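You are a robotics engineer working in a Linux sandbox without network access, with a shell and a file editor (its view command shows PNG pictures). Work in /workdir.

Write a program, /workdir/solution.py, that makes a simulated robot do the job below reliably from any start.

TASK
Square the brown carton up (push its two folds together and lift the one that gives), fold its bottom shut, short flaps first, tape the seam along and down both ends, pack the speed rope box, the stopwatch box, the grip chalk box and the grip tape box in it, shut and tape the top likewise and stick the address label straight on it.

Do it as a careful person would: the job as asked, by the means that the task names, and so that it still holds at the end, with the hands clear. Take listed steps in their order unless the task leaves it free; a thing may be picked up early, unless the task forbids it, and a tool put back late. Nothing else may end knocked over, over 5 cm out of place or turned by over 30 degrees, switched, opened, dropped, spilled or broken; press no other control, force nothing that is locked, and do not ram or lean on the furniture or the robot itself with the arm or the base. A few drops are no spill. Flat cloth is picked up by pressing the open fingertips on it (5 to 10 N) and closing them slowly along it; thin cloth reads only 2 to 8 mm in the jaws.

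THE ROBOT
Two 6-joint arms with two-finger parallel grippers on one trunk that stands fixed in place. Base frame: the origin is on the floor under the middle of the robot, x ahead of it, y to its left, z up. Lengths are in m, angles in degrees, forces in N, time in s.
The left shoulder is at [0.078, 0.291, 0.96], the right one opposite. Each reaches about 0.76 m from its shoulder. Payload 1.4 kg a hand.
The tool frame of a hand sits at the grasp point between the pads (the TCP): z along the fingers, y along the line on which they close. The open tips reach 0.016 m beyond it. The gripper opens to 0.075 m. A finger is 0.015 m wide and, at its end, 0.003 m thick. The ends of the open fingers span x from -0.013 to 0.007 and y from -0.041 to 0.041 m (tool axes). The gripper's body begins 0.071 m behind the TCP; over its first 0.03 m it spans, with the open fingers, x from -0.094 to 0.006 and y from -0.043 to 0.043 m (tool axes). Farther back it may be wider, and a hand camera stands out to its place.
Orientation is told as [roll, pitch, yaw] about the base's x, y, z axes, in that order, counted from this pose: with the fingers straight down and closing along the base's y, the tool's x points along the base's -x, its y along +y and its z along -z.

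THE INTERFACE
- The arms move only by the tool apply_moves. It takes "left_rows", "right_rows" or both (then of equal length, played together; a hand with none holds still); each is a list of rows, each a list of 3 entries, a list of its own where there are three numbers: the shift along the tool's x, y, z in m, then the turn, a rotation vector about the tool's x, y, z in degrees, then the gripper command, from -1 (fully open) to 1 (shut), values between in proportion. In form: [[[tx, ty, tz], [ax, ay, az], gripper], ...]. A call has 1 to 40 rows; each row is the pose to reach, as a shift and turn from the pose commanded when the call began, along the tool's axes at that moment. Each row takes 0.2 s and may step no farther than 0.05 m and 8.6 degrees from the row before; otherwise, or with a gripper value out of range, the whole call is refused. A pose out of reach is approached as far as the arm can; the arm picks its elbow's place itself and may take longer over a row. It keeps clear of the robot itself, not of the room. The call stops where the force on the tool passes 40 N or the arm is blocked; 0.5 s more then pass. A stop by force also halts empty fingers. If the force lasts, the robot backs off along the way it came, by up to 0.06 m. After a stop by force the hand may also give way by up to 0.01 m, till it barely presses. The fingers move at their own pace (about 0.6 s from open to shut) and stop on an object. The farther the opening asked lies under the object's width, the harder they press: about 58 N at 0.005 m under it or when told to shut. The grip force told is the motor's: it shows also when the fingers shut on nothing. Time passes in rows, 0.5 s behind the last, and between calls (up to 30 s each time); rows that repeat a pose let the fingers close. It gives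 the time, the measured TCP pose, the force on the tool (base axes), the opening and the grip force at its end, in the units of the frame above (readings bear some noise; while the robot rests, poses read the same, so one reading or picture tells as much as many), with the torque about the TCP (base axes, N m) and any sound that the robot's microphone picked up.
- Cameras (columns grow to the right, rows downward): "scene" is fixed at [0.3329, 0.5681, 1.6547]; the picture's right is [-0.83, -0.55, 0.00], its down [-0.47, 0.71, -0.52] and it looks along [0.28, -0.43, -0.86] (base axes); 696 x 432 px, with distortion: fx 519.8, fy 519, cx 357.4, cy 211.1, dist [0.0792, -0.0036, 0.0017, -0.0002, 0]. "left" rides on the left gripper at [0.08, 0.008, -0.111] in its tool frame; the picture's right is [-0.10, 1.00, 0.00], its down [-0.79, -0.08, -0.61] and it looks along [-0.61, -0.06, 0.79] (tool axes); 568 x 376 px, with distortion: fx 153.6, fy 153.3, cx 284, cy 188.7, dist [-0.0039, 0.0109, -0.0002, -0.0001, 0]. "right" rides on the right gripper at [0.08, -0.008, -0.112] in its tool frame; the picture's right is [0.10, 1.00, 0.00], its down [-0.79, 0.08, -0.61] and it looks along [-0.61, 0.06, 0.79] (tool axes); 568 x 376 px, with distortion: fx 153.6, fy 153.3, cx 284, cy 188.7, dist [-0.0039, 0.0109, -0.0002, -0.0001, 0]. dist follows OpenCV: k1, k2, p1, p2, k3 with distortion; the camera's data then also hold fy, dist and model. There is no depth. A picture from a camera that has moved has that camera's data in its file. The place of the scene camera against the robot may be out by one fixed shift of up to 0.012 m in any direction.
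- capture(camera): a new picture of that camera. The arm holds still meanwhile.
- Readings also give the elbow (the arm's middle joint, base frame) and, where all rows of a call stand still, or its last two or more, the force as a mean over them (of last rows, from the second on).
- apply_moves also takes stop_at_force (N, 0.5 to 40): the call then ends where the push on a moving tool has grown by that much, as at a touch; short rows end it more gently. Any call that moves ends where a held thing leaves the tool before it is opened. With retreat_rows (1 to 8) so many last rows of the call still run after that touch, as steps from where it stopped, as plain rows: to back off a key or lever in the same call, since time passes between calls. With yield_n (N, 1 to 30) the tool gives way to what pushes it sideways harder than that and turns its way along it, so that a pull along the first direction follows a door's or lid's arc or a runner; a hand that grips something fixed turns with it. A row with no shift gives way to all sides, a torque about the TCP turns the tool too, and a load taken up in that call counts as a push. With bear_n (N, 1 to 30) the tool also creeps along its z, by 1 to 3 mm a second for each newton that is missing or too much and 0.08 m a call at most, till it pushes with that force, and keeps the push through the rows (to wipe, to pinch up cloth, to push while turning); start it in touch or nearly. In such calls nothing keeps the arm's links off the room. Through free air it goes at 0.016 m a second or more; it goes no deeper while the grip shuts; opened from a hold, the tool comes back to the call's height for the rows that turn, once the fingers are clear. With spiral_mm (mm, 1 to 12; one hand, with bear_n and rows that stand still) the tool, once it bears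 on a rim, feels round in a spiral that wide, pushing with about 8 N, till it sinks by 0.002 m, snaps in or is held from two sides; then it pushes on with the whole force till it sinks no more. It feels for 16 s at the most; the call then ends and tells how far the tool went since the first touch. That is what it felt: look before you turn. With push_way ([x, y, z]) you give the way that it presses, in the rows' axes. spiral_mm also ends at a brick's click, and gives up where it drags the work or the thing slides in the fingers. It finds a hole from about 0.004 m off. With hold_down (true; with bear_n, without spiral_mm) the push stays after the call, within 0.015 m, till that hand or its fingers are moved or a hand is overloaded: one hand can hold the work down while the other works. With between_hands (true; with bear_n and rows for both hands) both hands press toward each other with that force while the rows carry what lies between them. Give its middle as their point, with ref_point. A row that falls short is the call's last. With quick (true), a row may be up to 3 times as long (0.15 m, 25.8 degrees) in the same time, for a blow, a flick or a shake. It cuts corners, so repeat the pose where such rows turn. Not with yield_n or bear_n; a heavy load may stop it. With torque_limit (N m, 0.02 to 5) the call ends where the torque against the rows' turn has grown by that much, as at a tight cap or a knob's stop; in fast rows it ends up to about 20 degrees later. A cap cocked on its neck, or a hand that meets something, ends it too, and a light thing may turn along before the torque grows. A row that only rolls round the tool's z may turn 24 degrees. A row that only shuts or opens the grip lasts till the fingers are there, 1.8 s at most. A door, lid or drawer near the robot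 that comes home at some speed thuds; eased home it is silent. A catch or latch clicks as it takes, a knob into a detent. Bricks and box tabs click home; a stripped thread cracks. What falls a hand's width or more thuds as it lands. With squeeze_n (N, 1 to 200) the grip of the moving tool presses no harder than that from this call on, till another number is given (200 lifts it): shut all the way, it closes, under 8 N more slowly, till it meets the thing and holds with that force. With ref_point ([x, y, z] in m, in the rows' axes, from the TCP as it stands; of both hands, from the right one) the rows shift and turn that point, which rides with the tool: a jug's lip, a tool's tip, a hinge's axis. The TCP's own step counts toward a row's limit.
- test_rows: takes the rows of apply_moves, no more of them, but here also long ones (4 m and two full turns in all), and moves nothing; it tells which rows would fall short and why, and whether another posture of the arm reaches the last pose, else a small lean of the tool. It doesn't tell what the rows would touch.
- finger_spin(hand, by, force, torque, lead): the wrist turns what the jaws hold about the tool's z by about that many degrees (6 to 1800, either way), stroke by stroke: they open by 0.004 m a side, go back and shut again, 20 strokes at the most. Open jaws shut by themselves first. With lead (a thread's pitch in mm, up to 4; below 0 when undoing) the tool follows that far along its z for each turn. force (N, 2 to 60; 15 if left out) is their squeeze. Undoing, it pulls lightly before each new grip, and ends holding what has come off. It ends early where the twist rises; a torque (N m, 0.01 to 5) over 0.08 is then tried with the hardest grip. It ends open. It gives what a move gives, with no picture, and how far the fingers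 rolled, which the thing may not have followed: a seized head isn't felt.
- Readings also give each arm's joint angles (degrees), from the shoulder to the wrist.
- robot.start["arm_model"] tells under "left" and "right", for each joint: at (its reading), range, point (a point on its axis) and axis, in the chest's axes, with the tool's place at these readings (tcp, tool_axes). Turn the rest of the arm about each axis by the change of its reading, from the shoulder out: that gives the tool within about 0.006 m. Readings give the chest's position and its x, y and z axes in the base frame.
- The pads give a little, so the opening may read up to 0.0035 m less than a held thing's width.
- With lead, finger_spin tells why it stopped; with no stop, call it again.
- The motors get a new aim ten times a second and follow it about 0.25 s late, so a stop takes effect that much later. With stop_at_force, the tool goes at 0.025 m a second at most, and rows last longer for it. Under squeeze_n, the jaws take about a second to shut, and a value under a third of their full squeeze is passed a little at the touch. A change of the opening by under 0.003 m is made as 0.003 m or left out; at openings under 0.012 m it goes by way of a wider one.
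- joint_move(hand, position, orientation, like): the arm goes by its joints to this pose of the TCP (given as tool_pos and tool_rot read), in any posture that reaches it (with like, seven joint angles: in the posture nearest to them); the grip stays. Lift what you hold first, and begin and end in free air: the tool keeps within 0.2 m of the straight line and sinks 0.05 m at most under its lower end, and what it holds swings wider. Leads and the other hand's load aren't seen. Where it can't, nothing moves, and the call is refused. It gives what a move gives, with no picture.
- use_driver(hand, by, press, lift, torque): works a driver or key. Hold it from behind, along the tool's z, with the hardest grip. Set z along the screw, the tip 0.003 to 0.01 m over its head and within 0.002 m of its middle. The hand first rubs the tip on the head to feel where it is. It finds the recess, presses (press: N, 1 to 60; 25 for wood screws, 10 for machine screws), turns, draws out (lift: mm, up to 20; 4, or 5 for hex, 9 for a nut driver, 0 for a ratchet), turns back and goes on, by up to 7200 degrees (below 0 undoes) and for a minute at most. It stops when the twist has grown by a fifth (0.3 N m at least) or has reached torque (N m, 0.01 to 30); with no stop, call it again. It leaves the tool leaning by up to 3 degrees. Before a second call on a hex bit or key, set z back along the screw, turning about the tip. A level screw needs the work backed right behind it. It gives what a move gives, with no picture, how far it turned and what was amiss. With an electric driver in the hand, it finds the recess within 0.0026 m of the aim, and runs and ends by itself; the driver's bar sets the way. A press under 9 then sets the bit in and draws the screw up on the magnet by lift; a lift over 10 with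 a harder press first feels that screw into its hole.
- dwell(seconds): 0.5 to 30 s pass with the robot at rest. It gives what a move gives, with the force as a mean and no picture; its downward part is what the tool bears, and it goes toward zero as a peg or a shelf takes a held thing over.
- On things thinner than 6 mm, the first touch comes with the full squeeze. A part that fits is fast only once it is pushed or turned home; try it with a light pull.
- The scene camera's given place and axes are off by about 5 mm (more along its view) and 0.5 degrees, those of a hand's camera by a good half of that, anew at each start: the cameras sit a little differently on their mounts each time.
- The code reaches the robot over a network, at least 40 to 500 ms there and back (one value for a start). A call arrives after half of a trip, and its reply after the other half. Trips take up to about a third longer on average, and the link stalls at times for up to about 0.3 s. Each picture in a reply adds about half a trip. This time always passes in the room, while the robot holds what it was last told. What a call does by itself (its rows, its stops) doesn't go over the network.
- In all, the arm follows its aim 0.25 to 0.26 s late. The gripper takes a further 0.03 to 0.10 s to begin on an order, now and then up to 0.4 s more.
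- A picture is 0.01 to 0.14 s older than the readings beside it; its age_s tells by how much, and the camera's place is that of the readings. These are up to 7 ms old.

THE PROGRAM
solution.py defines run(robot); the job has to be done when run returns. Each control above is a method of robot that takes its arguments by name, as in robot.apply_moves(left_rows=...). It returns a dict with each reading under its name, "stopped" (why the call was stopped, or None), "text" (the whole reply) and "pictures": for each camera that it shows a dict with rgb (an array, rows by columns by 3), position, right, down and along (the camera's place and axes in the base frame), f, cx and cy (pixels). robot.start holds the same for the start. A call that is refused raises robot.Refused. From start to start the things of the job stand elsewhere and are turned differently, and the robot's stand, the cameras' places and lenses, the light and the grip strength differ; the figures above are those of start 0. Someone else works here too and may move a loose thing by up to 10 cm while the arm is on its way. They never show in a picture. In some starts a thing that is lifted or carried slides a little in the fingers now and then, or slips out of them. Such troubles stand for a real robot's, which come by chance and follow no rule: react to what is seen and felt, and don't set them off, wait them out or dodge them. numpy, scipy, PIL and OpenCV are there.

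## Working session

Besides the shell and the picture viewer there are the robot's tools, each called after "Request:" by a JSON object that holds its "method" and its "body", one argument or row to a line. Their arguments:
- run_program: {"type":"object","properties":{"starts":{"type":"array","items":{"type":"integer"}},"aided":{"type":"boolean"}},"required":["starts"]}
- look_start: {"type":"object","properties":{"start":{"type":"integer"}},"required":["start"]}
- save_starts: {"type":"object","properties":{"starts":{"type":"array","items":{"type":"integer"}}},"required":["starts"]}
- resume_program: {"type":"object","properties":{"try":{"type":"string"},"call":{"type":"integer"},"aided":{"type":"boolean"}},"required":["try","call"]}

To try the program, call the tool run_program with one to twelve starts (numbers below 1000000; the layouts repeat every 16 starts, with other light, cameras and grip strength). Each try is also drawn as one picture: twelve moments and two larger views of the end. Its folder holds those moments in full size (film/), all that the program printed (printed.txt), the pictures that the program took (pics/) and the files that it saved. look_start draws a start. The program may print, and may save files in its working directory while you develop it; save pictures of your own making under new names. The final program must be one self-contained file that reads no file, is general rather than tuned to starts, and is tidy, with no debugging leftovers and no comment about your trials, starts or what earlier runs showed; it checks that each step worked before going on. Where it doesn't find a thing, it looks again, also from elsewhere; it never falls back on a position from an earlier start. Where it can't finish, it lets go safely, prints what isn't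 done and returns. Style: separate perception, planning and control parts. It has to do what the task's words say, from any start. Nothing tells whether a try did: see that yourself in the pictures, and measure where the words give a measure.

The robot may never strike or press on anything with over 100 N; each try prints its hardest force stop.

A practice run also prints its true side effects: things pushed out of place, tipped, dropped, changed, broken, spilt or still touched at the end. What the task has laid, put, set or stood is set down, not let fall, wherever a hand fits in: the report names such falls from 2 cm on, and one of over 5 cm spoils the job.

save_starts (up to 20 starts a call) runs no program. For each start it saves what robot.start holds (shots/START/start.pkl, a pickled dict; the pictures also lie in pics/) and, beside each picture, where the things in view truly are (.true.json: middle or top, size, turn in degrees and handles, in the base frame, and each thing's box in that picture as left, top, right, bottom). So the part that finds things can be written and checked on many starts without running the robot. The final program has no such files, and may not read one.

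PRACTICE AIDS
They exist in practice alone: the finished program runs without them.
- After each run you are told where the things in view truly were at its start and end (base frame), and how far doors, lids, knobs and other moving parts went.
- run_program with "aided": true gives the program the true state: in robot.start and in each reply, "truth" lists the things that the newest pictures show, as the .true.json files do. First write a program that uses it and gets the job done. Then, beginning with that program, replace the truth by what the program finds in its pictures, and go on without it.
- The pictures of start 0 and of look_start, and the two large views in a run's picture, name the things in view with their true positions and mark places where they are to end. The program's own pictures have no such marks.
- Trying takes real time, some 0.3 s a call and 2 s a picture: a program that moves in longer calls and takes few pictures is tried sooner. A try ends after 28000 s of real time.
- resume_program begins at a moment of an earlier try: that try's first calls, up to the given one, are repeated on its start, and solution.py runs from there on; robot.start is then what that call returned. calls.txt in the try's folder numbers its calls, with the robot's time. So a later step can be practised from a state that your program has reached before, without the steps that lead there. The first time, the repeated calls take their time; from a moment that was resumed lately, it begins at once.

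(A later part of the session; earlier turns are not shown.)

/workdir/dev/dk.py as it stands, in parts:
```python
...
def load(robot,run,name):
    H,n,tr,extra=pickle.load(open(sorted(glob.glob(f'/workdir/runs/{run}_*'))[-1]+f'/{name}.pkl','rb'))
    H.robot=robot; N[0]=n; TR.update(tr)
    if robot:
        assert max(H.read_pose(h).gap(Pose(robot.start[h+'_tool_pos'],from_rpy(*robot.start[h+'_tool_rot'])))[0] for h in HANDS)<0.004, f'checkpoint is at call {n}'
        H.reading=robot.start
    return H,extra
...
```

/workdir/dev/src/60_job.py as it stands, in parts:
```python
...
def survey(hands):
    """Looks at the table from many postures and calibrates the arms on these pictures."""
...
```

```bash
cd /workdir; cat dev/fl.py; cat dev/dk.py
```

```text
from dk import *
SG={'left':-1,'right':1}; OTHER={'left':'right','right':'left'}
def pinch(B,h,side,w0=0.04,lam=45,depth=0.055):
    s=SG[h]; return B@Pose((s*w0,side*0.076,0.048+depth),axes((-s*sind(lam),0,-cosd(lam)),(s,0,0)))
def fold(B,h,th,d=0,r=0.052,out=0):
    s=SG[h]; inw=-s*B.R[:,0]; b=np.interp(th,(0,90,130,150),(52,45,33,20)); n=cosd(th)*inw-sind(th)*Z
    return tip(B.at(s*0.101,d,0.044)+r*(sind(th)*inw+cosd(th)*Z)-(0.005+out)*n,axes(sind(b)*inw-cosd(b)*Z,-Z-inw)),n
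def take(H,B,h,side,**k):
    P=pinch(B,h,side,**k); H.move(h,Way(P+0.06*Z,OPEN,FREE),curved=True); H.move(h,P,speed=0.06,rest=2); H.set_grip(h,SHUT,20); H.move(h,Way(push=-2*Z))
def leave(H,h):
    H.move(h,*[Way(grip=grip_for(w),push=FREE) for w in (0.015,0.03,0.045,0.06)],rest=2); P=H.target(h); H.move(h,Pose(P.p+0.05*Z+A(-0.01,-0.02*SG[h],0),ry(-12)@P.R),speed=0.08)
def crease(H,B,h,seq,see=None):
    o=OTHER[h]; P=H.target(o)
    def ways(th,M,d=0,r=0.052,out=0):
        T,n=fold(B,h,th,d,r,out)
        return {h:[Way(T,SHUT,M/r*n)],o:[Way(P,push=-M/r*(n-n[2]*Z)-2*Z)]}
    th=seq[0][0]
    H.follow(curved=True,**ways(th,0,seq[0][2],0.1 if th<30 else 0.05,0.06)); H.follow(speed=0.06,**ways(th,0,*seq[0][2:],out=0.015))
    for a in seq:
        H.follow(speed=0.04,rest=2,**ways(*a))
        if see and a[0]>=90: H.look(h); state(a[0])
    for th in (110,90,75): H.follow(speed=0.05,**ways(th,0))
    H.follow(**ways(70,0,out=0.06)); H.look(h); state('free')
def longfold(B,h,th,r=0.055,out=0,w=0.0):
    side=-SG[h]; inw=-side*B.R[:,1]; n=cosd(th)*inw-sind(th)*Z
    pitch=np.interp(th,(0,90),(-35,-20) if h=='right' else (-5,-20))
    R=B.R@rz(90)@from_rpy(SG[h]*45,pitch,0)
    half=0.0075*abs(R[:,0]@n)+0.003*abs(R[:,1]@n)
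    return tip(B.at(SG[h]*w,side*0.076,0.048)+r*(sind(th)*inw+cosd(th)*Z)-(0.002+half+out)*n,R),n
def endpinch(B,h,side,th,lam=65,w0=0.08,r=0.055):
    s=SG[h]; F=B@Pose((s*w0,side*0.076,0.048),rx(side*th))
    return F@Pose((0,0,r),axes((-s*sind(lam),0,-cosd(lam)),(0,0,-1)))
def presser(B,z=0.0):
    return tip(B.at(0,-0.018,0.046+z),B.R@rz(90)@from_rpy(0,-25,0))
def turn_flap(H,B,h,side,top,see,lam=72):
    G=lambda th,r=0.055: endpinch(B,h,side,th,lam,0.08,r)
    P=G(0); H.move(h,Way(P+0.05*Z+SG[h]*0.03*B.R[:,0],grip_for(0.05),FREE),curved=True); H.move(h,P,speed=0.06,rest=2); H.set_grip(h,SHUT,30)
    yield
    for ths in ((5,10,20),(30,40),(50,60,top)):
        H.move(h,*[Way(G(th),push=-4*Z,at=G(th).local(B.at(SG[h]*0.075,0,0.05))) for th in ths],spin=20,rest=3); see(ths[-1])
    yield
    H.move(h,Way(G(0.58*top),push=FREE),spin=25,rest=2); H.move(h,*[Way(grip=grip_for(w)) for w in (0.012,0.025)],rest=3); see('open')
    H.shift(h,SG[h]*0.055*B.R[:,0]+0.02*Z,speed=0.08); see('left')
    yield
def straddle(B,w,z=0.0,b=40,y=0):
    return tip(B.at(w,y,0.05+z),axes(sind(b)*B.R[:,0]-cosd(b)*Z,-Z))
GN=Pose(A(-0.058,-0.017,-0.006),from_rpy(0,-30,0)); GR=Pose(A(-0.062,-0.017,-0.006),from_rpy(0,20,180))
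def truegun(): g=TR['red tape gun']; return Pose([*g['centre'][:2],0.749],rz(g['yaw']))
def takegun(H,G,grasp):
    h='right'; P=G@grasp
    H.move(h,Way(P@Pose(A(0,0,-0.08)),grip_for(0.06)),curved=True); H.move(h,P,speed=0.06,rest=3); H.set_grip(h,SHUT,200); H.load[h]=(4.5,grasp.local(A(0.02,0,-0.005)))
def putgun(H,G,grasp):
    h='right'; H.move(h,(G+0.04*Z)@grasp,curved=True); H.move(h,(G+0.002*Z)@grasp,speed=0.05,rest=3); H.load[h]=None; H.move(h,G@grasp,rest=2)
    H.set_grip(h,grip_for(0.06)); H.shift(h,0.08*Z)
HOME=A(5,10,85,65,90,0)
def home(H,*hs): H.follow(curved=True,**{h:[Way(H.arms[h].tool(HOME),push=FREE)] for h in hs or HANDS})
class Taper:
    def __init__(s,H,B,heading):
        s.H=H; s.W=Pose(B.at(0,0,0.05),rz(heading)); s.V=[]; s.hold=22
    def step(s,x,z,a,f=(0,0),look=True,y=0,**k):
        H,W=s.H,s.W; F=W.R@A(f[0],0,f[1])
        w=dict(right=[Way(gunpose(W,x,z,a,y)@GR,push=F,at=GR.local(ROLLER))])
        if s.hold: w['left']=[Way(push=-s.hold*Z-0.5*f[0]*W.R[:,0])]
        H.follow(**w,**{'speed':0.04,'rest':3 if look else 0,**k})
        if look: s.see((x,z,a,f))
    def see(s,tag):
        H,W=s.H,s.W; G=H.pose('right')@GR.inverse(); s.V.append(H.look('left')); s.V.append(H.look('scene')); state(tag); s.V[-1].c=s.V[-2].c=G.at(ROLLER)
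        g=TR['red tape gun']; print('     roller by arm',np.round(W.local(G.at(ROLLER))*1e3),'gun true-arm',np.round((g['centre']-G.p)@W.R*1e3),'F',np.round(H.exerted('right')@W.R,1)); others()
    def tile(s,r=70): tile([crop(v,v.c,r) for v in s.V[1::2]+s.V[::2]],'/workdir/v/a.png',len(s.V)//2,130/r)
def sidefold(B,h,th,r=0.055,out=0):
    side=-SG[h]; inw=-side*B.R[:,1]; n=cosd(th)*inw-sind(th)*Z
    R=axes(sind(45)*B.R[:,0]-cosd(45)*Z+0.55*inw,-Z) if h=="left" else axes(sind(40)*inw-cosd(40)*Z-0.2*B.R[:,0],-Z)
    half=0.0075*abs(R[:,0]@n)+0.003*abs(R[:,1]@n)
    return tip(B.at(SG[h]*0.022,side*0.076,0.048)+r*(sind(th)*inw+cosd(th)*Z)-(0.002+half+out)*n,R),n
def astride(B,th,up=0,r=0.052,w=-0.06):
    half=0.076-r*sind(th)+0.002*cosd(th)
    return straddle(B,w,r*cosd(th)+0.003+up),grip_for(2*half)
def holder(W,up=0):
    d=A(cosd(-60),sind(-60),0); return W@tip(A(0.04,-0.052,up),axes(-sind(60)*d-cosd(60)*Z,-Z)@rz(270))
def truebody():
    B,a=body(); return B
def mocked(H): return type(H.robot).__name__=='Mock'
def endtip(B,h,w,z,lean,fw,spin,out=0):
    s=SG[h]; n=s*B.R[:,0]; R=axes(-n*sind(lean)+cosd(lean)*(sind(fw)*B.R[:,1]-cosd(fw)*Z),-B.R[:,1])@rz(s*spin)
    half=0.0075*abs(R[:,0]@n)+0.003*abs(R[:,1]@n)
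    return tip(B.at(s*(0.103+half+out),w,z),R)
def sidetip(B,h,z,el,heading,roll,out=0):
    """closed tip on the long wall (left hand: +y wall), pointing along a base heading"""
    s=SG[h]; n=-s*B.R[:,1]; d=A(cosd(el)*cosd(heading),s*cosd(el)*sind(heading),-sind(el)); R=axes(d,Z)@rz(s*roll)
    half=0.0075*abs(R[:,0]@n)+0.003*abs(R[:,1]@n)
    return tip(B.at(0,0,z)+(0.078+half+out)*n,R)
def topbody():
    c=TR['C']; a=float(short().split('=')[1]); F=Pose(c['centre'],rz(c['yaw'])); up=c['centre'][2]<0.81
    p=F.at(0.076*cosd(a),0.076*sind(a)*(-1 if up else 1),0); return Pose((*p[:2],0.772 if up else 0.846),rz(wrap(c['yaw']+45,180)-45))
def hinge(B,i):
    """0:+x short, 1:+y long, 2:-x short, 3:-y long; x along hinge, y inward"""
    R=rz(90+90*i); return B@Pose(-R[:,1]*(0.076 if i%2 else 0.101)+Z*(0.048 if i%2 else 0.044),R)
class Pusher:
    def __init__(s,F,sign,hold,w=0,r=0.052): s.F,s.sign,s.hold,s.w,s.r=F,sign,hold,w,r
    def n(s,th): return s.sign*s.F.R@A(0,cosd(th),-sind(th))
    def stand(s,th,R): n=s.n(th); return (0.002+0.0075*abs(R[:,0]@n)+0.003*abs(R[:,1]@n))*n
    def way(s,th,M=0,gap=0,r=None):
        r=r or s.r; R=s.hold(th); n=s.n(th)
        return Way(tip(s.F.at(s.w,r*sind(th),r*cosd(th))-s.stand(th,R)-gap*n,R),SHUT,M/r*n)
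    def angle(s,P,th):
        l=s.F.local(P.at(TIP)+s.stand(th,P.R)); return atand(l[1],l[2]),np.hypot(l[1],l[2])
def swing(H,P,start,goal,M=0.22,step=20,see=None):
    sg=np.sign(goal-start); at={h:start for h in P}; Ms={h:M for h in P}; done=0
    for k in range(12):
        th={h:sg*min(sg*goal,sg*at[h]+step,sg*np.mean(list(at.values()))+step) for h in P}
        H.follow(speed=0.04,rest=2,**{h:[P[h].way(th[h],Ms[h])] for h in P}); o=''
        for h in P:
            at[h],r=P[h].angle(H.pose(h),th[h]); Ms[h]=float(np.clip(Ms[h]+0.006*sg*(th[h]-at[h]),0.1,0.5)); o+=f' {h[0]} cmd {th[h]:.0f} at {at[h]:.0f} r {r*1e3:.0f} M {Ms[h]:.2f}'
        print(o)
        if see and k%2: see(k)
        if all(sg*(goal-a)<4 for a in at.values()): break
BOX={'rope':('speed rope box',A(0.15,0.048,0.036)),'watch':('stopwatch box',A(0.085,0.056,0.028)),'chalk':('grip chalk box',A(0.07,0.052,0.036)),'tape':('grip tape box',A(0.09,0.046,0.034))}
def truebox(n): t=TR[BOX[n][0]]; return Pose(t['centre'],rz(t['yaw']))
def boxgrasp(n,off,depth,lean): return tip(A(off,0,BOX[n][1][2]/2-depth),from_rpy(0,lean,0))
def boxes(B):
    print('    ',' | '.join(f"{n} {np.round(B.local(TR[f]['centre'])*1e3+A(0,0,42)).astype(int).tolist()} y{wrap(TR[f]['yaw']-B.yaw,180):.0f} t{TR[f]['tilt']}{'' if TR[f]['n']==N[0] else '?'}" for n,(f,s) in BOX.items() if np.linalg.norm(B.local(TR[f]['centre'])[:2])<0.13))
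def grab(H,h,P,width,squeeze=15):
    H.move(h,Way(P+0.07*Z,grip_for(min(0.075,width+0.022))),curved=True); H.move(h,P,speed=0.06,rest=2); H.set_grip(h,SHUT,squeeze); print('  grab',h,H.opening(h),H.reading[h+'_gripper_force'])
def ferry(H,n,S):
    h='left'; b=truebox(n); size=BOX[n][1]; best=None
    for f in (0,180):
      for f2 in (0,180):
        for lean in (0,-15,15,-30,30,-45):
            g=boxgrasp(n,0,0.02,lean); P=b@Pose(FREE,rz(f))@g; Q=Pose((*S.p[:2],0.722+size[2]/2),S.R@rz(f2))@g
            m=min(20,*(ARMS[h].margin(x) for x in (P,P+0.07*Z,Q,Q+0.07*Z)))-0.1*abs(lean)
            if best is None or m>best[0]: best=(m,P,Q)
    m,P,Q=best; grab(H,h,P,size[1]); H.shift(h,0.07*Z,rest=3); print('  weight',np.round(H.exerted(h),1))
    H.move(h,Q+0.07*Z,curved=True); H.move(h,Q,speed=0.06,rest=2); H.set_grip(h,grip_for(size[1]+0.018)); H.shift(h,0.07*Z); H.move(h,H.arms[h].tool(A(-15,10,85,65,90,0)),curved=True)
def carry(H,h,B,E,weight=0.9,see=None):
    g=lambda B,up=0:hinge(B,2)@Pose((0,0,0.055+up),axes((0,0,-1),(1,0,0))@ry(-20))
    H.move(h,Way(g(B,0.06),grip_for(0.05)),curved=True); H.move(h,g(B),speed=0.06,rest=2); H.set_grip(h,SHUT,30)
    H.load[h]=(0.9,g(B).local(B.p))
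    H.move(h,g(B,0.004),g(E,0.004),speed=0.05,spin=20); H.load[h]=None; H.move(h,g(E),rest=2)
    if see: see('carried')
    H.move(h,*[Way(grip=grip_for(w)) for w in (0.015,0.03)],rest=2); H.shift(h,0.06*Z)
def handle(B,up=0,w=-0.04,lam=45): return hinge(B,2)@Pose((w,0,0.056+up),axes((sind(lam),0,-cosd(lam)),(-1,0,0)))
def hold(H,B):
    h='left'; P=handle(B); H.move(h,Way(H.arms[h].eased(P+0.09*Z),grip_for(0.04)),curved=True); H.move(h,P,speed=0.06,rest=2); H.set_grip(h,SHUT,30)
def unhold(H):
    h='left'; H.move(h,*[Way(grip=grip_for(w)) for w in (0.015,0.03)],rest=2); H.shift(h,0.06*Z); H.move(h,H.arms[h].tool(A(-15,10,85,65,90,0)),curved=True)
"""development kit: the solution's parts plus tracing, checkpoints and truth"""
import glob,pickle,os,sys,json,time,types
if 'sol' not in sys.modules:
    sol=types.ModuleType('sol'); sys.modules['sol']=sol
    for f in sorted(glob.glob('/workdir/dev/src/*.py')): exec(compile(open(f).read(),f,'exec'),sol.__dict__)
import sol
from sol import *
np.set_printoptions(precision=4,suppress=True,linewidth=200)
A=vec
TR={}; N=[0]
def note(o):
    for t in o.get('truth',[]): TR[t['name'].replace('brown carton','C')]=dict(t,n=N[0])
_call=Hands.call
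def call(s,control,**k):
    o=_call(s,control,**k); N[0]+=1; note(o)
    extra=[l for l in o["text"].split("\n") if l and not l.startswith(('left_','right_','chest','clock','taken','stops so far')) and 'joints allow' not in l]
    if extra or o.get('stopped'): print('   !!',N[0],control,o.get('stopped'),extra)
    r,s.robot=s.robot,None; rd=s.reading; s.reading={k:v for k,v in rd.items() if k not in('pictures','truth')}
    with open('states.pkl','ab') as f: pickle.dump((N[0],pickle.dumps((s,TR,KEEP))),f)
    s.robot,s.reading=r,rd
    return o
KEEP={}
def resume(robot,run,n):
    f=open(sorted(glob.glob(f'/workdir/runs/{run}_*'))[-1]+'/states.pkl','rb')
    while True:
        k,b=pickle.load(f)
        if k==n: break
    H,tr,keep=pickle.loads(b); H.__dict__.setdefault('trim',{h:np.zeros(6) for h in HANDS}); H.robot=robot; N[0]=n; TR.update(tr); KEEP.update(keep)
    if type(robot).__name__=='Mock': robot.begin(H)
    elif robot:
        assert max(H.read_pose(h).gap(Pose(robot.start[h+'_tool_pos'],from_rpy(*robot.start[h+'_tool_rot'])))[0] for h in HANDS)<0.004, 'wrong call'
        H.reading=robot.start
    return H
Hands.call=call
def show(H,*hs,tag=''):
    for h in hs or HANDS:
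        p,t=H.pose(h),H.target(h)
        print(f"#{N[0]} t={H.reading['clock']} {tag} {h[0]} {np.round(p.p,3)} err {np.round((p.p-t.p)*1e3,1)} dq {np.round(H.joints(h)-H.aim[h],1)} F {np.round(H.exerted(h),1)} ft {np.round(H.reading[h+'_ft_force'])} w {H.opening(h)}")
def carton(tag=''):
    c=TR.get('C',{})
    print(f'   [{tag}]',c.get('centre'),c.get('size'),c.get('yaw'),c.get('tilt'),'' if c.get('n')==N[0] else '(old)',' '.join(f"{''.join(w[0] for w in k.split()[1:])}={t['now']:.{1 if k.endswith('wall') else 0}f}{'' if t['n']==N[0] else '?'}" for k,t in sorted(TR.items()) if 'now' in t))
def save(name,H,**extra):
    r=H.robot; H.robot=None
    pickle.dump((H,N[0],TR,extra),open(name+'.pkl','wb')); H.robot=r
    print('CHECKPOINT',name,'call',N[0])
def load(robot,run,name):
    H,n,tr,extra=pickle.load(open(sorted(glob.glob(f'/workdir/runs/{run}_*'))[-1]+f'/{name}.pkl','rb'))
    H.robot=robot; N[0]=n; TR.update(tr)
    if robot:
        assert max(H.read_pose(h).gap(Pose(robot.start[h+'_tool_pos'],from_rpy(*robot.start[h+'_tool_rot'])))[0] for h in HANDS)<0.004, f'checkpoint is at call {n}'
        H.reading=robot.start
    return H,extra
def fresh(robot,start):
    H=Hands(robot); note(robot.start)
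    if type(robot).__name__=='Mock':
        for c in ('scene','left','right'):
            d=json.load(open(f'/workdir/shots/{start}/pics/000_{c}.true.json')); note({'truth':d if isinstance(d,list) else d['things']})
    for h,(o,m) in pickle.load(open(f'/workdir/dev/cal/{start}.pkl','rb')).items(): H.arms[h].offsets=o; H.arms[h].mount=m
    return H
def ortho(view,x0,x1,y0,y1,z,res=0.001):
    Yy,Xx=np.meshgrid(np.arange(y1,y0,-res),np.arange(x1,x0,-res))
    uv=view.project(np.stack([Xx,Yy,np.full_like(Xx,z)],-1)).astype(np.float32)
    return cv2.remap(view.rgb,uv[...,0],uv[...,1],cv2.INTER_CUBIC)
def tile(ims,out,cols=2,scale=1):
    ims=[cv2.resize(np.ascontiguousarray(i[...,::-1]),None,fx=scale,fy=scale,interpolation=cv2.INTER_CUBIC if scale>=1 else cv2.INTER_AREA) for i in ims]
    H=max(i.shape[0] for i in ims); W=max(i.shape[1] for i in ims); rows=-(-len(ims)//cols)
    o=np.zeros((rows*H,cols*W,3),np.uint8)
    for k,i in enumerate(ims): o[k//cols*H:k//cols*H+i.shape[0],k%cols*W:k%cols*W+i.shape[1]]=i
    cv2.imwrite(out,o)

def tip(p,R): return Pose(np.asarray(p)-0.016*R[:,2],R)
def short():
    c=TR['C']; return f"{c['centre']} y{c['yaw']} t{c['tilt']} wall={max((t['n'],t['now'] if 'back' not in k else 180-t['now']) for k,t in TR.items() if k.endswith('wall'))[1]:.1f}"
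def gun(H,tag=''):
    g=TR['red tape gun']; print('  gun',tag,g['centre'],g['yaw'],g['tilt'],g.get('handles'),'' if g['n']==N[0] else 'old')
def eye(H,h,point,direction,dist,spin=None):
    """tool pose whose camera looks along direction at point"""
    arm=H.arms[h]; d=unit(direction); best=None
    for a in np.arange(0,360,10):
      for off in (0,-15,-30):
        C=Pose(np.asarray(point)-d*dist,axes(d,A(0.3,0.5,0.8))@rz(a)@rx(off))
        P=C@arm.mount.inverse(); m=min(arm.margin(P),25)+off*0.1
        if spin is not None: m+=10*P.R[:,2]@spin
        if P.at(TIP)[2]<0.74: continue
        if best is None or m>best[0]: best=(m,P)
    return best[1]
def others():
    for k,t in TR.items():
        if not any(w in k for w in ('C','box','gun','label','ball','rod','clip','leaflet')) or 'tape' in k and 'box' not in k and 'gun' not in k: print('   ',k,{a:b for a,b in t.items() if a not in('name','box')})
ROLLER=A(0.141,-0.05,0)
def gunpose(W,x,z,a,y=0):
    R=W.R@np.column_stack([(-cosd(a),0,-sind(a)),(-sind(a),0,cosd(a)),(0,1,0)])
    return Pose(W.at(x,y,z)-R@ROLLER,R)
def crop(v,point,r,gamma=0.8):
    c=v.project(np.asarray(point)); im=cv2.getRectSubPix(v.rgb,(2*r,2*r),(float(c[0]),float(c[1])))
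    im=(255*(im/255.)**gamma).astype(np.uint8)
    return im[::-1,::-1] if v.name in HANDS else im
def hull(opening=0.075):
    o=opening/2
    f=[(x,s*(o+y),0.016) for s in(-1,1) for x in(-0.0075,0.0075) for y in (0,0.003)]+[(x,s*(o+y),-0.071) for s in(-1,1) for x in(-0.07,0.002) for y in (0,0.027)]
    b=[(x,y,z) for x in(-0.094,0.006) for y in(-0.057,0.057) for z in(-0.071,-0.1)]
    c=[(x,y,z) for x in(0.06,0.105) for y in(-0.025,0.025) for z in(-0.095,-0.14)]
    return np.array(f+b+c)
def lowest(P,opening=0.075): return P.at(hull(opening))[:,2].min()
def state(tag=''):
    c=TR['C']; f=lambda w:' '.join(f"{k.split()[1][0]}{t['now']:.0f}{'' if t['n']==N[0] else '?'}" for k,t in sorted(TR.items()) if 'now' in t and w in k)
    print(f"#{N[0]} {tag} C{c['centre']} y{c['yaw']:.0f} t{c['tilt']}{'' if c['n']==N[0] else '?'} wall {short().split('=')[1]} bot[{f('bottom')}] top[{f('top')}]")
def body():
    """centre of the standing carton from the truth: x toward the right wall, z up; and the wall angle"""
    c=TR['C']; a=float(short().split('=')[1]); yaw=c['yaw']; up=TR['C inside top']['centre'][2] if 'C inside top' in TR else 0
    B=Pose(c['centre'],rz(yaw)); return Pose(B.at(0.076*cosd(a),0.076*sind(a),0),B.R),a
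def force(H,*hs): print('      F',[np.round(H.exerted(h),1).tolist() for h in hs or HANDS],'err',[np.round((H.pose(h).p-H.target(h).p)*1e3).tolist() for h in hs or HANDS])

def balls(arm,P,opening=0.0):
    q=arm.solve(P); (s,e,w,c),T=arm.chain(q); o=opening/2
    pts=[e+t*(w-e) for t in (0,0.25,0.5,0.75,1)]+[(w+c)/2,c]; r=[0.045,0.04,0.04,0.04,0.042,0.042,0.042]
    for x,y,z,rr in ((-0.044,0,-0.13,0.034),(-0.075,0.038,-0.087,0.022),(-0.015,0.038,-0.087,0.022),(0.082,0,-0.122,0.027),(0.035,0,-0.125,0.015),(-0.045,o+0.012,-0.058,0.018),(-0.012,o+0.012,-0.055,0.016),(-0.015,o+0.007,-0.025,0.016),(-0.002,o+0.002,0.005,0.009)):
        for sg in ((1,-1) if y else (1,)): pts.append(T.at(x,sg*y,z)); r.append(rr)
    pts+=[s+t*(e-s) for t in (0,0.33,0.66,1)]; r+=[0.085]*4
    return np.array(pts),np.array(r)
ARMS={h:Arm(h) for h in HANDS}
def between(PL,PR,oL=0,oR=0,which=False):
    a,ra=balls(ARMS['left'],PL,oL); b,rb=balls(ARMS['right'],PR,oR)
    d=np.linalg.norm(a[:,None]-b[None],axis=-1)-ra[:,None]-rb[None]
    return (round(d.min(),3),divmod(int(d.argmin()),len(b))) if which else d.min()

def things(T):
    """models from a truth dict of the start"""
    o={n:Box(n,Pose(T[n]['centre'],rz(T[n]['yaw']))) for n in Box.KINDS if n in T}
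    if 'red tape gun' in T: t=T['red tape gun']; o['gun']=Gun(Pose(t['centre'],rz(t['yaw'])))
    if 'address label' in T: t=T['address label']; L=Pose(t['centre'],rz(t['yaw']+90)); o['label']=Label(L); o['feeder']=Feeder(L@Pose((0.044,0,-0.0385)))
    if 'carton leaflet' in T: t=T['carton leaflet']; o['placard']=Placard(Pose((*t['centre'][:2],0.72),rz(t['yaw']+90))@Pose((-0.094,0,0)))
    c=T['C']; F=Pose(c['centre'],rz(c['yaw'])); a=3.4
    o['carton']=Carton(F@Pose((0.076*cosd(a),0,0.076*sind(a)),rx(90)),a)
    return o
def draw(v,blocks,im=None,s=3,col=(255,255,0)):
    if im is None: im=cv2.resize(v.rgb,None,fx=s,fy=s,interpolation=cv2.INTER_CUBIC)
    BB=Blocks(blocks)
    for b in blocks:
        for a,e in b.lines():
            P=a+np.linspace(0,1,max(2,int(np.linalg.norm(e-a)/0.006)))[:,None]*(e-a); d=P-v.pose.p; n=np.linalg.norm(d,axis=1)
            for u in v.project(P)[BB.hits(v.pose.p,d/n[:,None]).min(0)>n-0.001]: cv2.circle(im,(int(round((u[0]+0.5)*s-0.5)),int(round((u[1]+0.5)*s-0.5))),1,col,-1)
    return im
def cut(v,im,points,s=3,pad=12,size=None):
    u=v.project(points); u=u[u[:,0]>-5e3]; h,w=v.rgb.shape[:2]
    x0,y0=np.clip(u.min(0)-pad,0,(w-9,h-9)).astype(int); x1,y1=np.clip(u.max(0)+pad,(x0+8,y0+8),(w,h)).astype(int); im=im[y0*s:y1*s,x0*s:x1*s]
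    if size: f=size/max(im.shape[:2]); im=cv2.resize(im,None,fx=f,fy=f,interpolation=cv2.INTER_AREA)
    return im[::-1,::-1] if v.name in HANDS else im
def plot(sets,xr,yr,size=600,step=0.5):
    im=np.full((size,size,3),255,np.uint8); f=lambda x,y:(((x-xr[0])/(xr[1]-xr[0])*size),((yr[1]-y)/(yr[1]-yr[0])*size))
    for x in np.arange(np.ceil(xr[0]/step)*step,xr[1],step): u=int(f(x,0)[0]); cv2.line(im,(u,0),(u,size),(215,215,215)); cv2.putText(im,f'{x:.1f}',(u,size-3),0,0.35,(0,0,0))
    for y in np.arange(np.ceil(yr[0]/step)*step,yr[1],step): u=int(f(0,y)[1]); cv2.line(im,(0,u),(size,u),(215,215,215)); cv2.putText(im,f'{y:.1f}',(0,u),0,0.35,(0,0,0))
    for x,y,c in sets:
        u,w=f(np.asarray(x),np.asarray(y)); ok=(u>=0)&(u<size)&(w>=0)&(w<size); im[w[ok].astype(int),u[ok].astype(int)]=c
    return im
```

View /workdir/v/layouts.png

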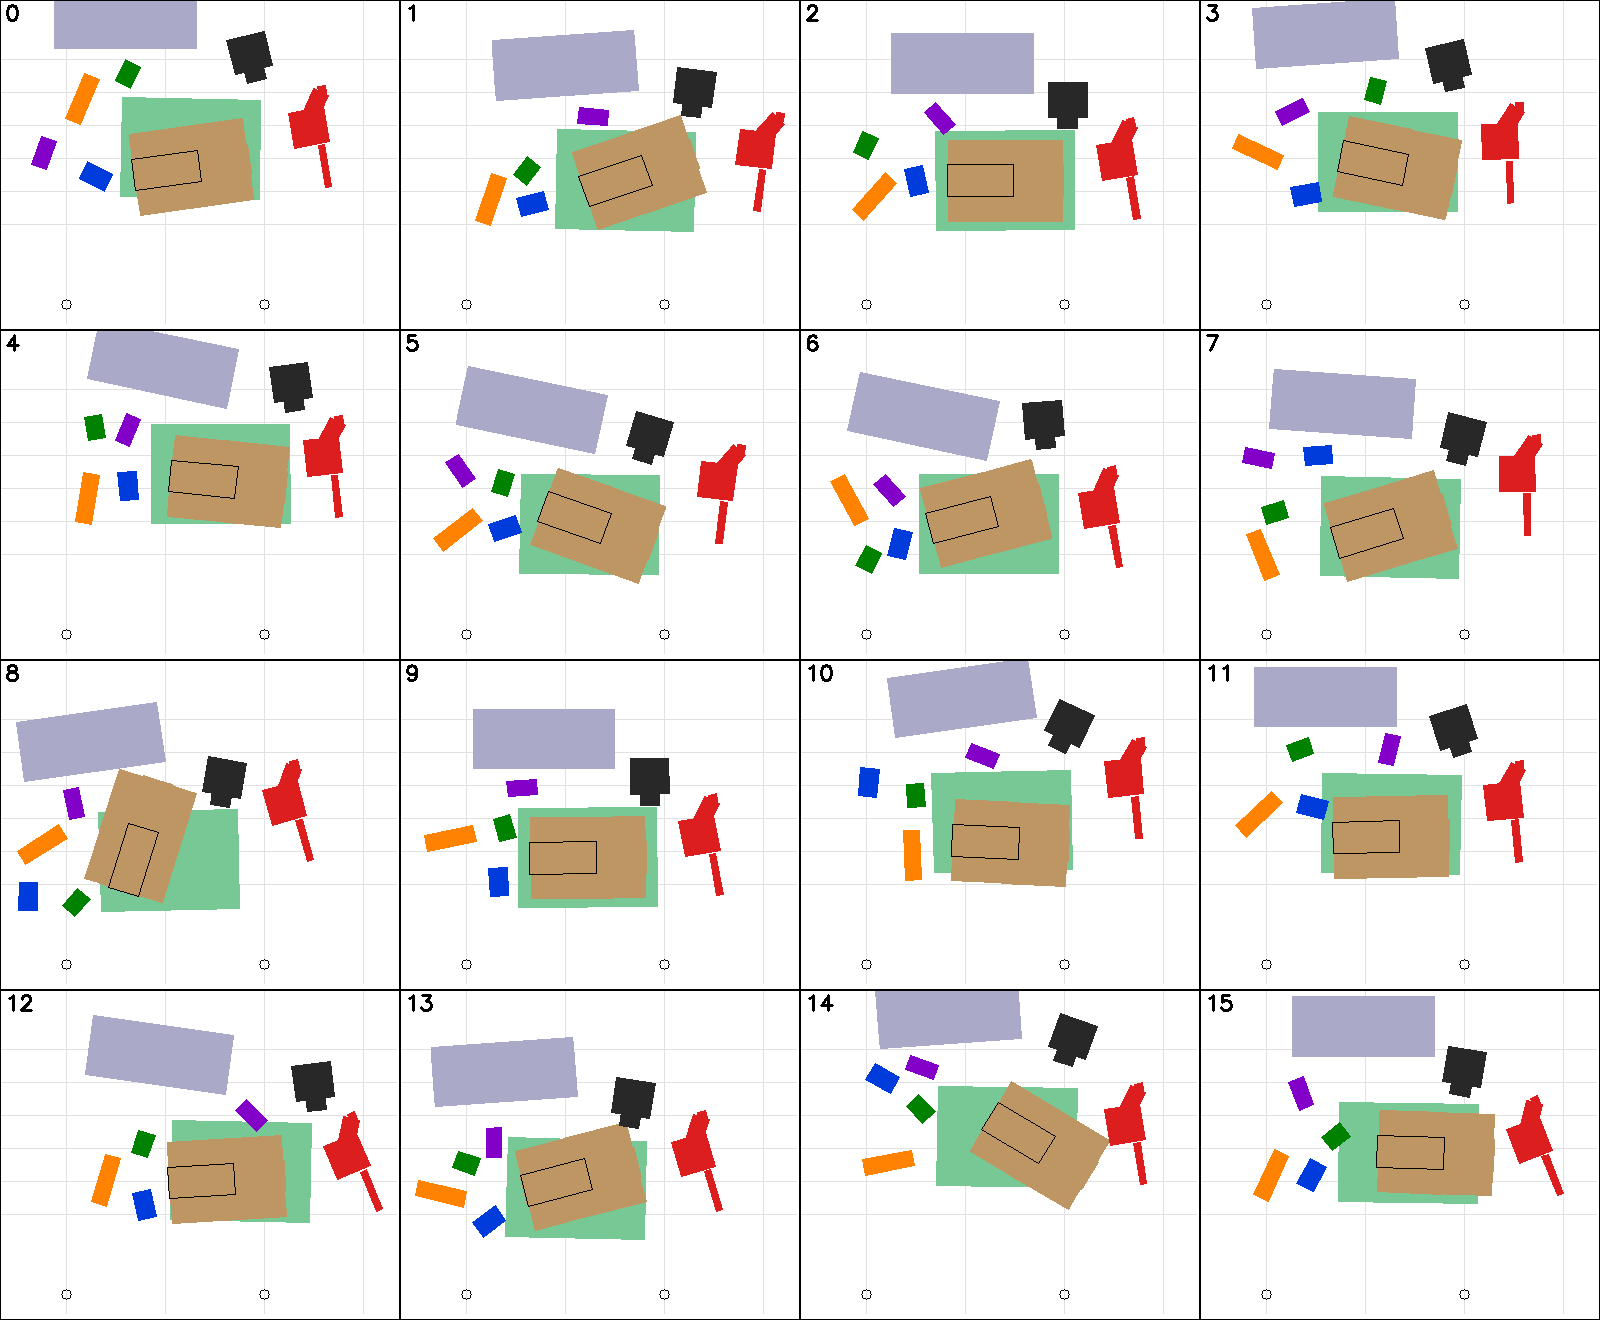

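```bash
cd /workdir; ls runs | tr '\n' ' '; echo; ls runs/072_start9 runs/079_start9; cat dev/hist.py dev/t.py; cat solution.py; python - <<'E'
import pickle
V,arms,T=pickle.load(open('/workdir/runs/079_start9/survey.pkl','rb')) if False else (None,None,None)
import json
d=json.load(open('/workdir/shots/9/pics/000_scene.true.json'))
for t in (d if isinstance(d,list) else d['things']): print(t)
E
```

```text
002_start4 003_start4 004_start4 005_start9 006_start4 006_start9 007_start9 008_start9 009_start9 010_start9 011_start9 012_start9 013_start9 014_start9 015_start9 016_start9 017_start9 018_start9 019_start9 020_start9 021_start9 022_start9 023_start9 024_start9 025_start9 026_start9 027_start9 028_start9 029_start9 030_start9 031_start9 032_start9 033_start9 034_start9 035_start9 036_start9 037_start9 038_start9 039_start9 040_start9 041_start9 042_start9 043_start9 044_start9 045_start9 046_start9 047_start9 048_start9 049_start9 050_start9 051_start9 052_start9 053_start9 054_start9 055_start9 056_start9 057_start9 058_start9 059_start9 060_start9 061_start9 062_start9 063_start9 064_start9 065_start9 066_start9 067_start9 068_start9 069_start9 070_start9 071_start9 072_start9 073_start9 074_start9 075_start9 076_start9 077_start9 078_start0 078_start1 078_start2 078_start3 078_start4 078_start5 078_start6 078_start7 079_start10 079_start11 079_start12 079_start13 079_start14 079_start15 079_start8 079_start9 
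runs/072_start9:
calls.txt
film
film.png
pics
printed.txt
solution.py
states.pkl

runs/079_start9:
calls.txt
film
film.png
pics
printed.txt
solution.py
states.pkl
survey.pkl
import sys; sys.path.insert(0,'/workdir/dev')
from fl import *
def states(run,a=0,b=9999):
    f=open(sorted(glob.glob(f'/workdir/runs/{run}_*'))[-1]+'/states.pkl','rb')
    while True:
        try: k,d=pickle.load(f)
        except EOFError: return
        if a<=k<=b: yield (k,*pickle.loads(d))
#!/usr/bin/env python3
"""tile pictures of the newest (or given) run: t.py [-r run] [-s scale] [-c cols] [-x l,t,r,b] filter..."""
import sys,glob,argparse; sys.path.insert(0,'/workdir/dev')
from kit import *
a=argparse.ArgumentParser(); a.add_argument('-r'); a.add_argument('-s',type=float,default=1); a.add_argument('-c',type=int,default=2); a.add_argument('-x'); a.add_argument('-n',type=int,default=1); a.add_argument('-N',type=int,default=9999); a.add_argument('-o',default='a'); a.add_argument('f',nargs='*'); a=a.parse_args()
run=sorted(glob.glob('/workdir/runs/'+(a.r+'_*' if a.r else '*')))[-1]
fs=[f for f in sorted(glob.glob(run+'/pics/*.png')) if (not a.f or any(x in os.path.basename(f) for x in a.f)) and a.n<=int(os.path.basename(f).split('_')[0])<=a.N]
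print(run,len(fs)); tile(fs,f'/workdir/v/{a.o}.png',a.c,a.s,list(map(int,a.x.split(','))) if a.x else None,flip=True)
import sys; sys.path.insert(0,'/workdir/dev')
from dk import *
def run(robot):
    H=Hands(robot); note(robot.start); raw=[]
    for posture in SURVEY:
        H.follow(speed=0.2, spin=40, rest=4, curved=True, **{h:[H.arms[h].tool(vec(*posture))] for h in HANDS})
        raw+=[H.look(h) for h in HANDS]
    H.follow(speed=0.2, spin=40, rest=4, curved=True, **{h:[H.arms[h].tool(vec(-15,10,85,65,90,0))] for h in HANDS})
    raw+=[H.look(h) for h in ('left','right','scene')]
    pickle.dump((raw,H.arms,TR),open('survey.pkl','wb'))
{'name': 'brown carton', 'centre': [0.385, 0.005, 0.724], 'size': [0.2, 0.096, 0.004], 'yaw': -90.0, 'tilt': 0, 'foot_top_z': [0.722, 0.725], 'box': [369, 200, 452, 256]}
{'name': 'speed rope box', 'centre': [0.447, 0.346, 0.738], 'size': [0.15, 0.048, 0.036], 'yaw': 101.0, 'tilt': 0, 'foot_top_z': [0.72, 0.756], 'box': [249, 281, 321, 388]}
{'name': 'brown carton inside', 'top': [0.343, 0.005, 0.8], 'size': [0.188, 0.138], 'yaw': -90.0}
{'name': 'stopwatch box', 'centre': [0.315, 0.2, 0.734], 'size': [0.085, 0.056, 0.028], 'yaw': 3.0, 'tilt': 0, 'foot_top_z': [0.72, 0.748], 'box': [380, 268, 445, 321]}
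{'name': 'grip chalk box', 'centre': [0.476, 0.181, 0.738], 'size': [0.07, 0.052, 0.036], 'yaw': 15.0, 'tilt': 0, 'foot_top_z': [0.72, 0.756], 'box': [302, 230, 350, 273]}
{'name': 'grip tape box', 'centre': [0.598, 0.126, 0.737], 'size': [0.09, 0.046, 0.034], 'yaw': -85.0, 'tilt': 0, 'foot_top_z': [0.72, 0.754], 'box': [259, 187, 305, 236]}
{'name': 'address label', 'centre': [0.586, -0.26, 0.795], 'size': [0.06, 0.085, 0.0], 'yaw': -90.0, 'tilt': 0, 'foot_top_z': [0.794, 0.796]}
{'name': 'red tape gun', 'centre': [0.414, -0.426, 0.749], 'size': [0.307, 0.125, 0.058], 'yaw': 10.0, 'tilt': 0, 'foot_top_z': [0.72, 0.778], 'handles': [[0.325, -0.459, 0.749]], 'box': [413, 64, 542, 114]}
{'name': 'brown carton left bottom flap', 'centre': [0.303, 0.03, 0.73], 'handles': [[0.273, 0.006, 0.731]], 'moves': 'turns', 'axis': [0.0, -1.0, 0.03], 'pivot': [0.341, 0.03, 0.73], 'now': 0.0, 'shut_open': [90.0, 0.0], 'box': [420, 201, 488, 267]}
{'name': 'brown carton left wall', 'centre': [0.385, 0.03, 0.73], 'moves': 'turns', 'axis': [-1.0, 0.0, 0.0], 'pivot': [0.385, -0.045, 0.731], 'now': 2.0, 'shut_open': [90.0, 0.0], 'box': [371, 186, 449, 253]}
{'name': 'brown carton front bottom flap', 'centre': [0.299, 0.005, 0.724], 'handles': [[0.269, 0.037, 0.724]], 'moves': 'turns', 'axis': [0.0, 1.0, 0.0], 'pivot': [0.337, 0.005, 0.724], 'now': 0.0, 'shut_open': [90.0, 0.0], 'box': [422, 201, 496, 270]}
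{'name': 'brown carton left top flap', 'centre': [0.467, 0.03, 0.73], 'handles': [[0.497, 0.03, 0.73]], 'moves': 'turns', 'axis': [0.0, 1.0, -0.03], 'pivot': [0.429, 0.03, 0.73], 'now': 0.0, 'shut_open': [90.0, 0.0], 'box': [334, 186, 403, 235]}
{'name': 'brown carton front top flap', 'centre': [0.471, 0.005, 0.724], 'handles': [[0.501, 0.005, 0.724]], 'moves': 'turns', 'axis': [0.0, -1.0, 0.0], 'pivot': [0.433, 0.005, 0.724], 'now': 0.0, 'shut_open': [90.0, 0.0], 'box': [332, 184, 402, 236]}
{'name': 'brown carton right bottom flap', 'centre': [0.303, -0.17, 0.726], 'handles': [[0.273, -0.146, 0.726]], 'moves': 'turns', 'axis': [0.0, 1.0, -0.03], 'pivot': [0.341, -0.17, 0.726], 'now': -0.0, 'shut_open': [90.0, 0.0]}
{'name': 'game ball', 'centre': [0.305, -0.715, 0.733], 'size': [0.02, 0.02, 0.02], 'yaw': 90.0, 'tilt': 0, 'foot_top_z': [0.723, 0.743], 'box': [541, 57, 549, 64]}
{'name': 'brown carton right wall', 'centre': [0.385, -0.17, 0.726], 'moves': 'turns', 'axis': [-1.0, 0.0, 0.0], 'pivot': [0.385, -0.095, 0.725], 'now': 2.0, 'shut_open': [90.0, 0.0]}
```

```bash
cd /workdir; for r in 025 033 052 058 059 063; do echo "=== $r"; cat runs/${r}_start9/solution.py | tail -n +2; done; cat dev/an13.py | head -12
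```

```text
=== 025
from dk import *
def run(robot):
    H,e=load(robot,'010','sq')
    C=Pose(TR['C']['centre'],rz(TR['C']['yaw'])); C.p[2]=0.722
    def way(a,F,out=0):
        d=C.R@A(0.2+0.15*cosd(a),0,0.15*sind(a)); d=unit(unit(d)+0.4*Z)
        c=C.at(0.1+(0.152+out)*cosd(a)+0.003+out,0,0.005+(0.152+out)*sind(a)); R=from_rpy(-9,-10-np.clip(a-96,0,30)*0.7,0); at=A(0,0.005,0.004)
        return Way(Pose(c-R@at,R),push=-F*d,at=at)
    H.move('right',way(102,3),speed=0.04)
    H.move('left',Way(push=FREE),Way(H.target('left')+A(0,0.06,0.07)),H.target('left')+A(-0.05,0.25,0.2))
    H.move('right',*[way(a,3) for a in np.linspace(102,130,7)[1:]],speed=0.04,rest=3); H.look('right'); print(short())
    for a in (120,110,100,90):
        H.move('right',way(a+5,0,0.004),way(a,0,0.004),speed=0.04,rest=3); H.look('right'); print('  back',a,short())
    H.shift('right',A(0,-0.05,0.04),speed=0.08); H.look('right'); print(short()); H.call('dwell',seconds=10); H.look('right'); print(short())
=== 033
from dk import *
from an13 import tool,onedge
def run(robot):
    H=resume(robot,'025',38); a=79.6; h='right'
    C=Pose(TR['C']['centre'],rz(TR['C']['yaw'])); C.p[2]=0.722
    T0=Pose(C.at(0.146*cosd(a),0,0.002+0.146*sind(a)-0.073),C.R)
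    g=lambda T,bend,depth=0.055: tool(T,bend,0.0,30,1,depth)
    P=g(T0,45); back=-C.R[:,1]
    H.move(h,Way(P+0.04*back+0.06*Z-0.12*Y,OPEN),P+0.04*back-0.015*Z,curved=True); H.move(h,P-0.015*Z,speed=0.06); H.look(h); carton()
    H.move(h,Way(P,grip_for(0.03)),speed=0.04); H.set_grip(h,SHUT,20); show(H,h); H.look(h); carton(); H.look('left')
    H.load[h]=(0.7,A(0,0,0))
    e0=T0.at(0,0.123,0); e0[2]=0.722; yaw=-90; e1=A(0.45-0.075,-0.06,0.722)
    def T(phi,t,lift): return onedge(e0+t*(e1-e0)+lift*Z,C.yaw+t*(yaw-C.yaw),phi)
    for phi,t,lift,bend,f in ((20,0.3,0,30,0),(33,0.7,0.005,15,0),(33,1,0.005,10,0),(35,1,0,10,1),(50,1,0,0,2),(65,1,0,0,2),(80,1,0,0,1)):
        H.move(h,Way(g(T(phi,t,lift),bend),push=-f*Z),speed=0.08,rest=2); H.look('scene'); print(phi,T(phi,t,lift).at(0,0,-0.073),end=''); carton()
    show(H,h); H.load[h]=None
    H.move(h,*[Way(grip=grip_for(w),push=FREE) for w in (0.015,0.03,0.045,0.06,0.075)],rest=2); H.look('scene'); carton()
    H.move(h,g(T(84,1,0),0,0.11),speed=0.06); H.look(h); H.look('left'); H.look('scene'); carton()
=== 052
from fl import *
def run(robot):
    H=resume(robot,'051',233)
    B=Pose((0.442,-0.049,0.846),rz(-61))
    def see(tag): H.look('scene'); state(tag); force(H)
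    home(H)
    takegun(H,truegun(),GN); H.shift('right',0.04*Z); putgun(H,Pose(A(0.42,-0.44,0.749),rz(58)),GN); H.look('right'); gun(H)
    takegun(H,Pose(A(0.42,-0.44,0.749),rz(58)) if hasattr(robot,'MOCK') else truegun(),GR); H.shift('right',0.12*Z,rest=3); H.look('right'); gun(H); print((H.pose('right')@GR.inverse()).p)
    H.move('left',Way(straddle(B,-0.06,0.07),OPEN),curved=True); H.move('left',straddle(B,-0.06,0.035),Way(straddle(B,-0.06,0.015),push=-10*Z),Way(straddle(B,-0.06),push=-22*Z),speed=0.04,rest=3); see('straddle'); H.look('left')
    W=Pose(B.at(0,0,0.05),rz(119)); L=H.target('left'); V=[]
    def step(x,z,a,f=(0,0),look=True,**k):
        F=W.R@A(f[0],0,f[1])
        H.follow(right=[Way(gunpose(W,x,z,a)@GR,push=F,at=GR.local(ROLLER))],left=[Way(L,push=-22*Z-0.5*f[0]*W.R[:,0])],**{'speed':0.04,'rest':3,**k})
        if not look: return
        G=H.pose('right')@GR.inverse(); V.append(H.look('left')); state((x,z,a,f)); force(H); print('     roller by arm',np.round(W.local(G.at(ROLLER)),4)); others()
        V.append(H.look('scene')); V[-1].c=V[-2].c=G.at(ROLLER)
    step(-0.16,-0.03,95,look=False,curved=True,speed=0.1); step(-0.125,-0.05,95); step(-0.115,-0.05,95,(6,0)); step(-0.115,-0.005,95,(6,0))
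    step(-0.1115,0.0085,90,(4,-4),look=False); step(-0.1,0.012,85,(2,-6)); step(-0.04,0.012,75,(2,-6))
    tile([crop(v,v.c,70) for v in V[1::2]+V[::2]],'/workdir/v/a.png',5,2)
=== 058
from fl import *
def run(robot):
    H=resume(robot,'057',237)
    def see(tag): H.look('scene'); state(tag); force(H)
    B=truebody(); print(B.p,B.yaw)
    H.move('left',Way(astride(B,45,0.04)[0],OPEN),curved=True); H.move('left',astride(B,45,0.005)[0],speed=0.05)
    H.move('left',*[Way(*astride(B,th),push=-f*Z) for th,f in ((55,5),(65,9),(75,12),(85,14),(90,16))],speed=0.04,rest=3); see('straddle'); H.look('left')
    B=truebody(); print(B.p,B.yaw)
    T=Taper(H,B,B.yaw+180); st=T.step; T.hold=16; W=T.W
    st(-0.14,0.03,80,look=False,curved=True,speed=0.1); st(-0.135,-0.05,85,look=False); st(-0.115,-0.05,85,(5,0)); st(-0.115,-0.005,85,(5,0),False)
    st(-0.115,0.0,85,(1,0),False); st(-0.112,0.024,82,look=False); st(-0.09,0.022,80,look=False); st(-0.09,0.012,80,(0,-5),False); st(-0.04,0.012,80,(1,-5),False); st(0.0,0.012,80,(1,-5))
    T.hold=0
    H.move('left',Way(push=FREE),H.target('left')+0.03*Z,Way(H.target('left')+0.04*Z+0.03*B.R[:,1],SHUT),holder(W,0.03),speed=0.08); H.move('left',holder(W),Way(push=-12*Z),speed=0.05,rest=2); T.see('holder')
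    T.hold=12
    st(0.05,0.012,60,(1,-5),False); st(0.09,0.012,45,(1,-5)); st(0.097,0.012,42,(0,-1),False); st(0.125,0.02,38,look=False); st(0.125,-0.008,38,look=False); st(0.115,-0.01,38,(-5,0)); st(0.115,-0.05,38,(-5,0))
    st(0.115,-0.05,50,(-3,0)); st(0.12,-0.05,62,(-3,0)); st(0.15,-0.05,62)
    T.tile(60)
=== 059
from fl import *
def run(robot):
    H=resume(robot,'058',267)
    B=Pose((0.4861,-0.0667,0.846),rz(-31))
    T=Taper(H,B,149); st=T.step; T.hold=12
    st(0.124,-0.03,34); st(0.115,-0.03,34,(-1.5,0)); st(0.115,-0.03,34,(-3,0),False); st(0.115,-0.052,34,(-3,0))
    st(0.115,-0.052,48,(-3,0)); st(0.12,-0.052,62,(-3,0)); st(0.14,-0.052,62); st(0.15,0.02,62)
    T.tile(50)
=== 063
from fl import *
def run(robot):
    H=resume(robot,'062',367)
    def see(tag): H.look('scene'); state(tag); force(H); print('     inside',TR['C inside'].get('top'),TR['C inside'].get('centre'))
    def seq(*ws,**k): H.follow(**{h:[w[h] for w in ws] for h in HANDS},**k)
    def ways(p,yaw,th,f,out=0,down=0):
        R=rz(yaw); return {h:Way(tip(p-SG[h]*(0.080+out)*R[:,1],R@from_rpy(SG[h]*40,-th,0)),SHUT,SG[h]*f*R[:,1]-down*Z) for h in HANDS}
    t=TR['C inside']; p=A(*t['top'][:2],0.834); yaw=t['yaw']
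    # corners relative to the grip in the rolling plane (x,z)
    pts=np.array([(x,z) for x in(-0.103,0.103) for z in(-0.112,0.063)])
    E=A(0.45,-0.07,0)
    for step in (0,1):
        hgt=lambda a:0.722-(pts@A(-sind(a+90*step),cosd(a+90*step))).min()
        seq(ways(p+0.05*Z,yaw,70,0,0.04),curved=True); seq(ways(p,yaw,70,0,0.015),speed=0.08); seq(ways(p,yaw,70,0),speed=0.04); seq(ways(p,yaw,70,9),rest=2); see('held')
        for h in HANDS: H.load[h]=(0.45,TIP)
        seq(ways(p+0.012*Z,yaw,70,9),*[ways(A(*(p+(E-p)*min(1,a/40))[:2],hgt(a)+0.012),yaw*max(0,1-a/40),70-a,9) for a in (10,20,30,40)],speed=0.06,rest=2); see(40)
        seq(*[ways(E+(hgt(a)+0.012)*Z,0,70-a,9) for a in (50,60,70,80,85)],speed=0.06,rest=2); see(85)
        for h in HANDS: H.load[h]=None
        p=E+hgt(90)*Z; yaw=0
        seq(ways(p,0,-15,9),ways(p,0,-15,5,0,1),speed=0.03,rest=2); see('down')
        seq(ways(p,0,-15,0),ways(p,0,-15,0,0.03),speed=0.04); see('free')
        seq(ways(p+0.06*Z,0,10,0,0.05))
    home(H); see('end'); H.look('left'); H.look('right')
import sys; sys.path.insert(0,'/workdir/dev')
from dk import *
import itertools
arms={h:Arm(h) for h in HANDS}
def tool(T,bend,w0,lam,cam,depth=0.055):
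    F=T@Pose((w0,-0.048,0.073),rx(-bend))
    return F@Pose((0,-depth,0),axes((-sind(lam),cosd(lam),0),(cam,0,0)))
def onedge(e,yaw,phi):
    R=rz(yaw)@rx(-phi); return Pose(e-R@A(0,0.123,-0.075),R)
if __name__=='__main__':
 for x0,y0,yaw in ((0.385,0,-90),(0.366,0,-72),(0.40,-0.02,-109),(0.52,-0.12,-96),(0.435,-0.14,-70)):
  for endyaw,xe in ((-90,0.46),(-60,0.46),(-90,0.5)):
```

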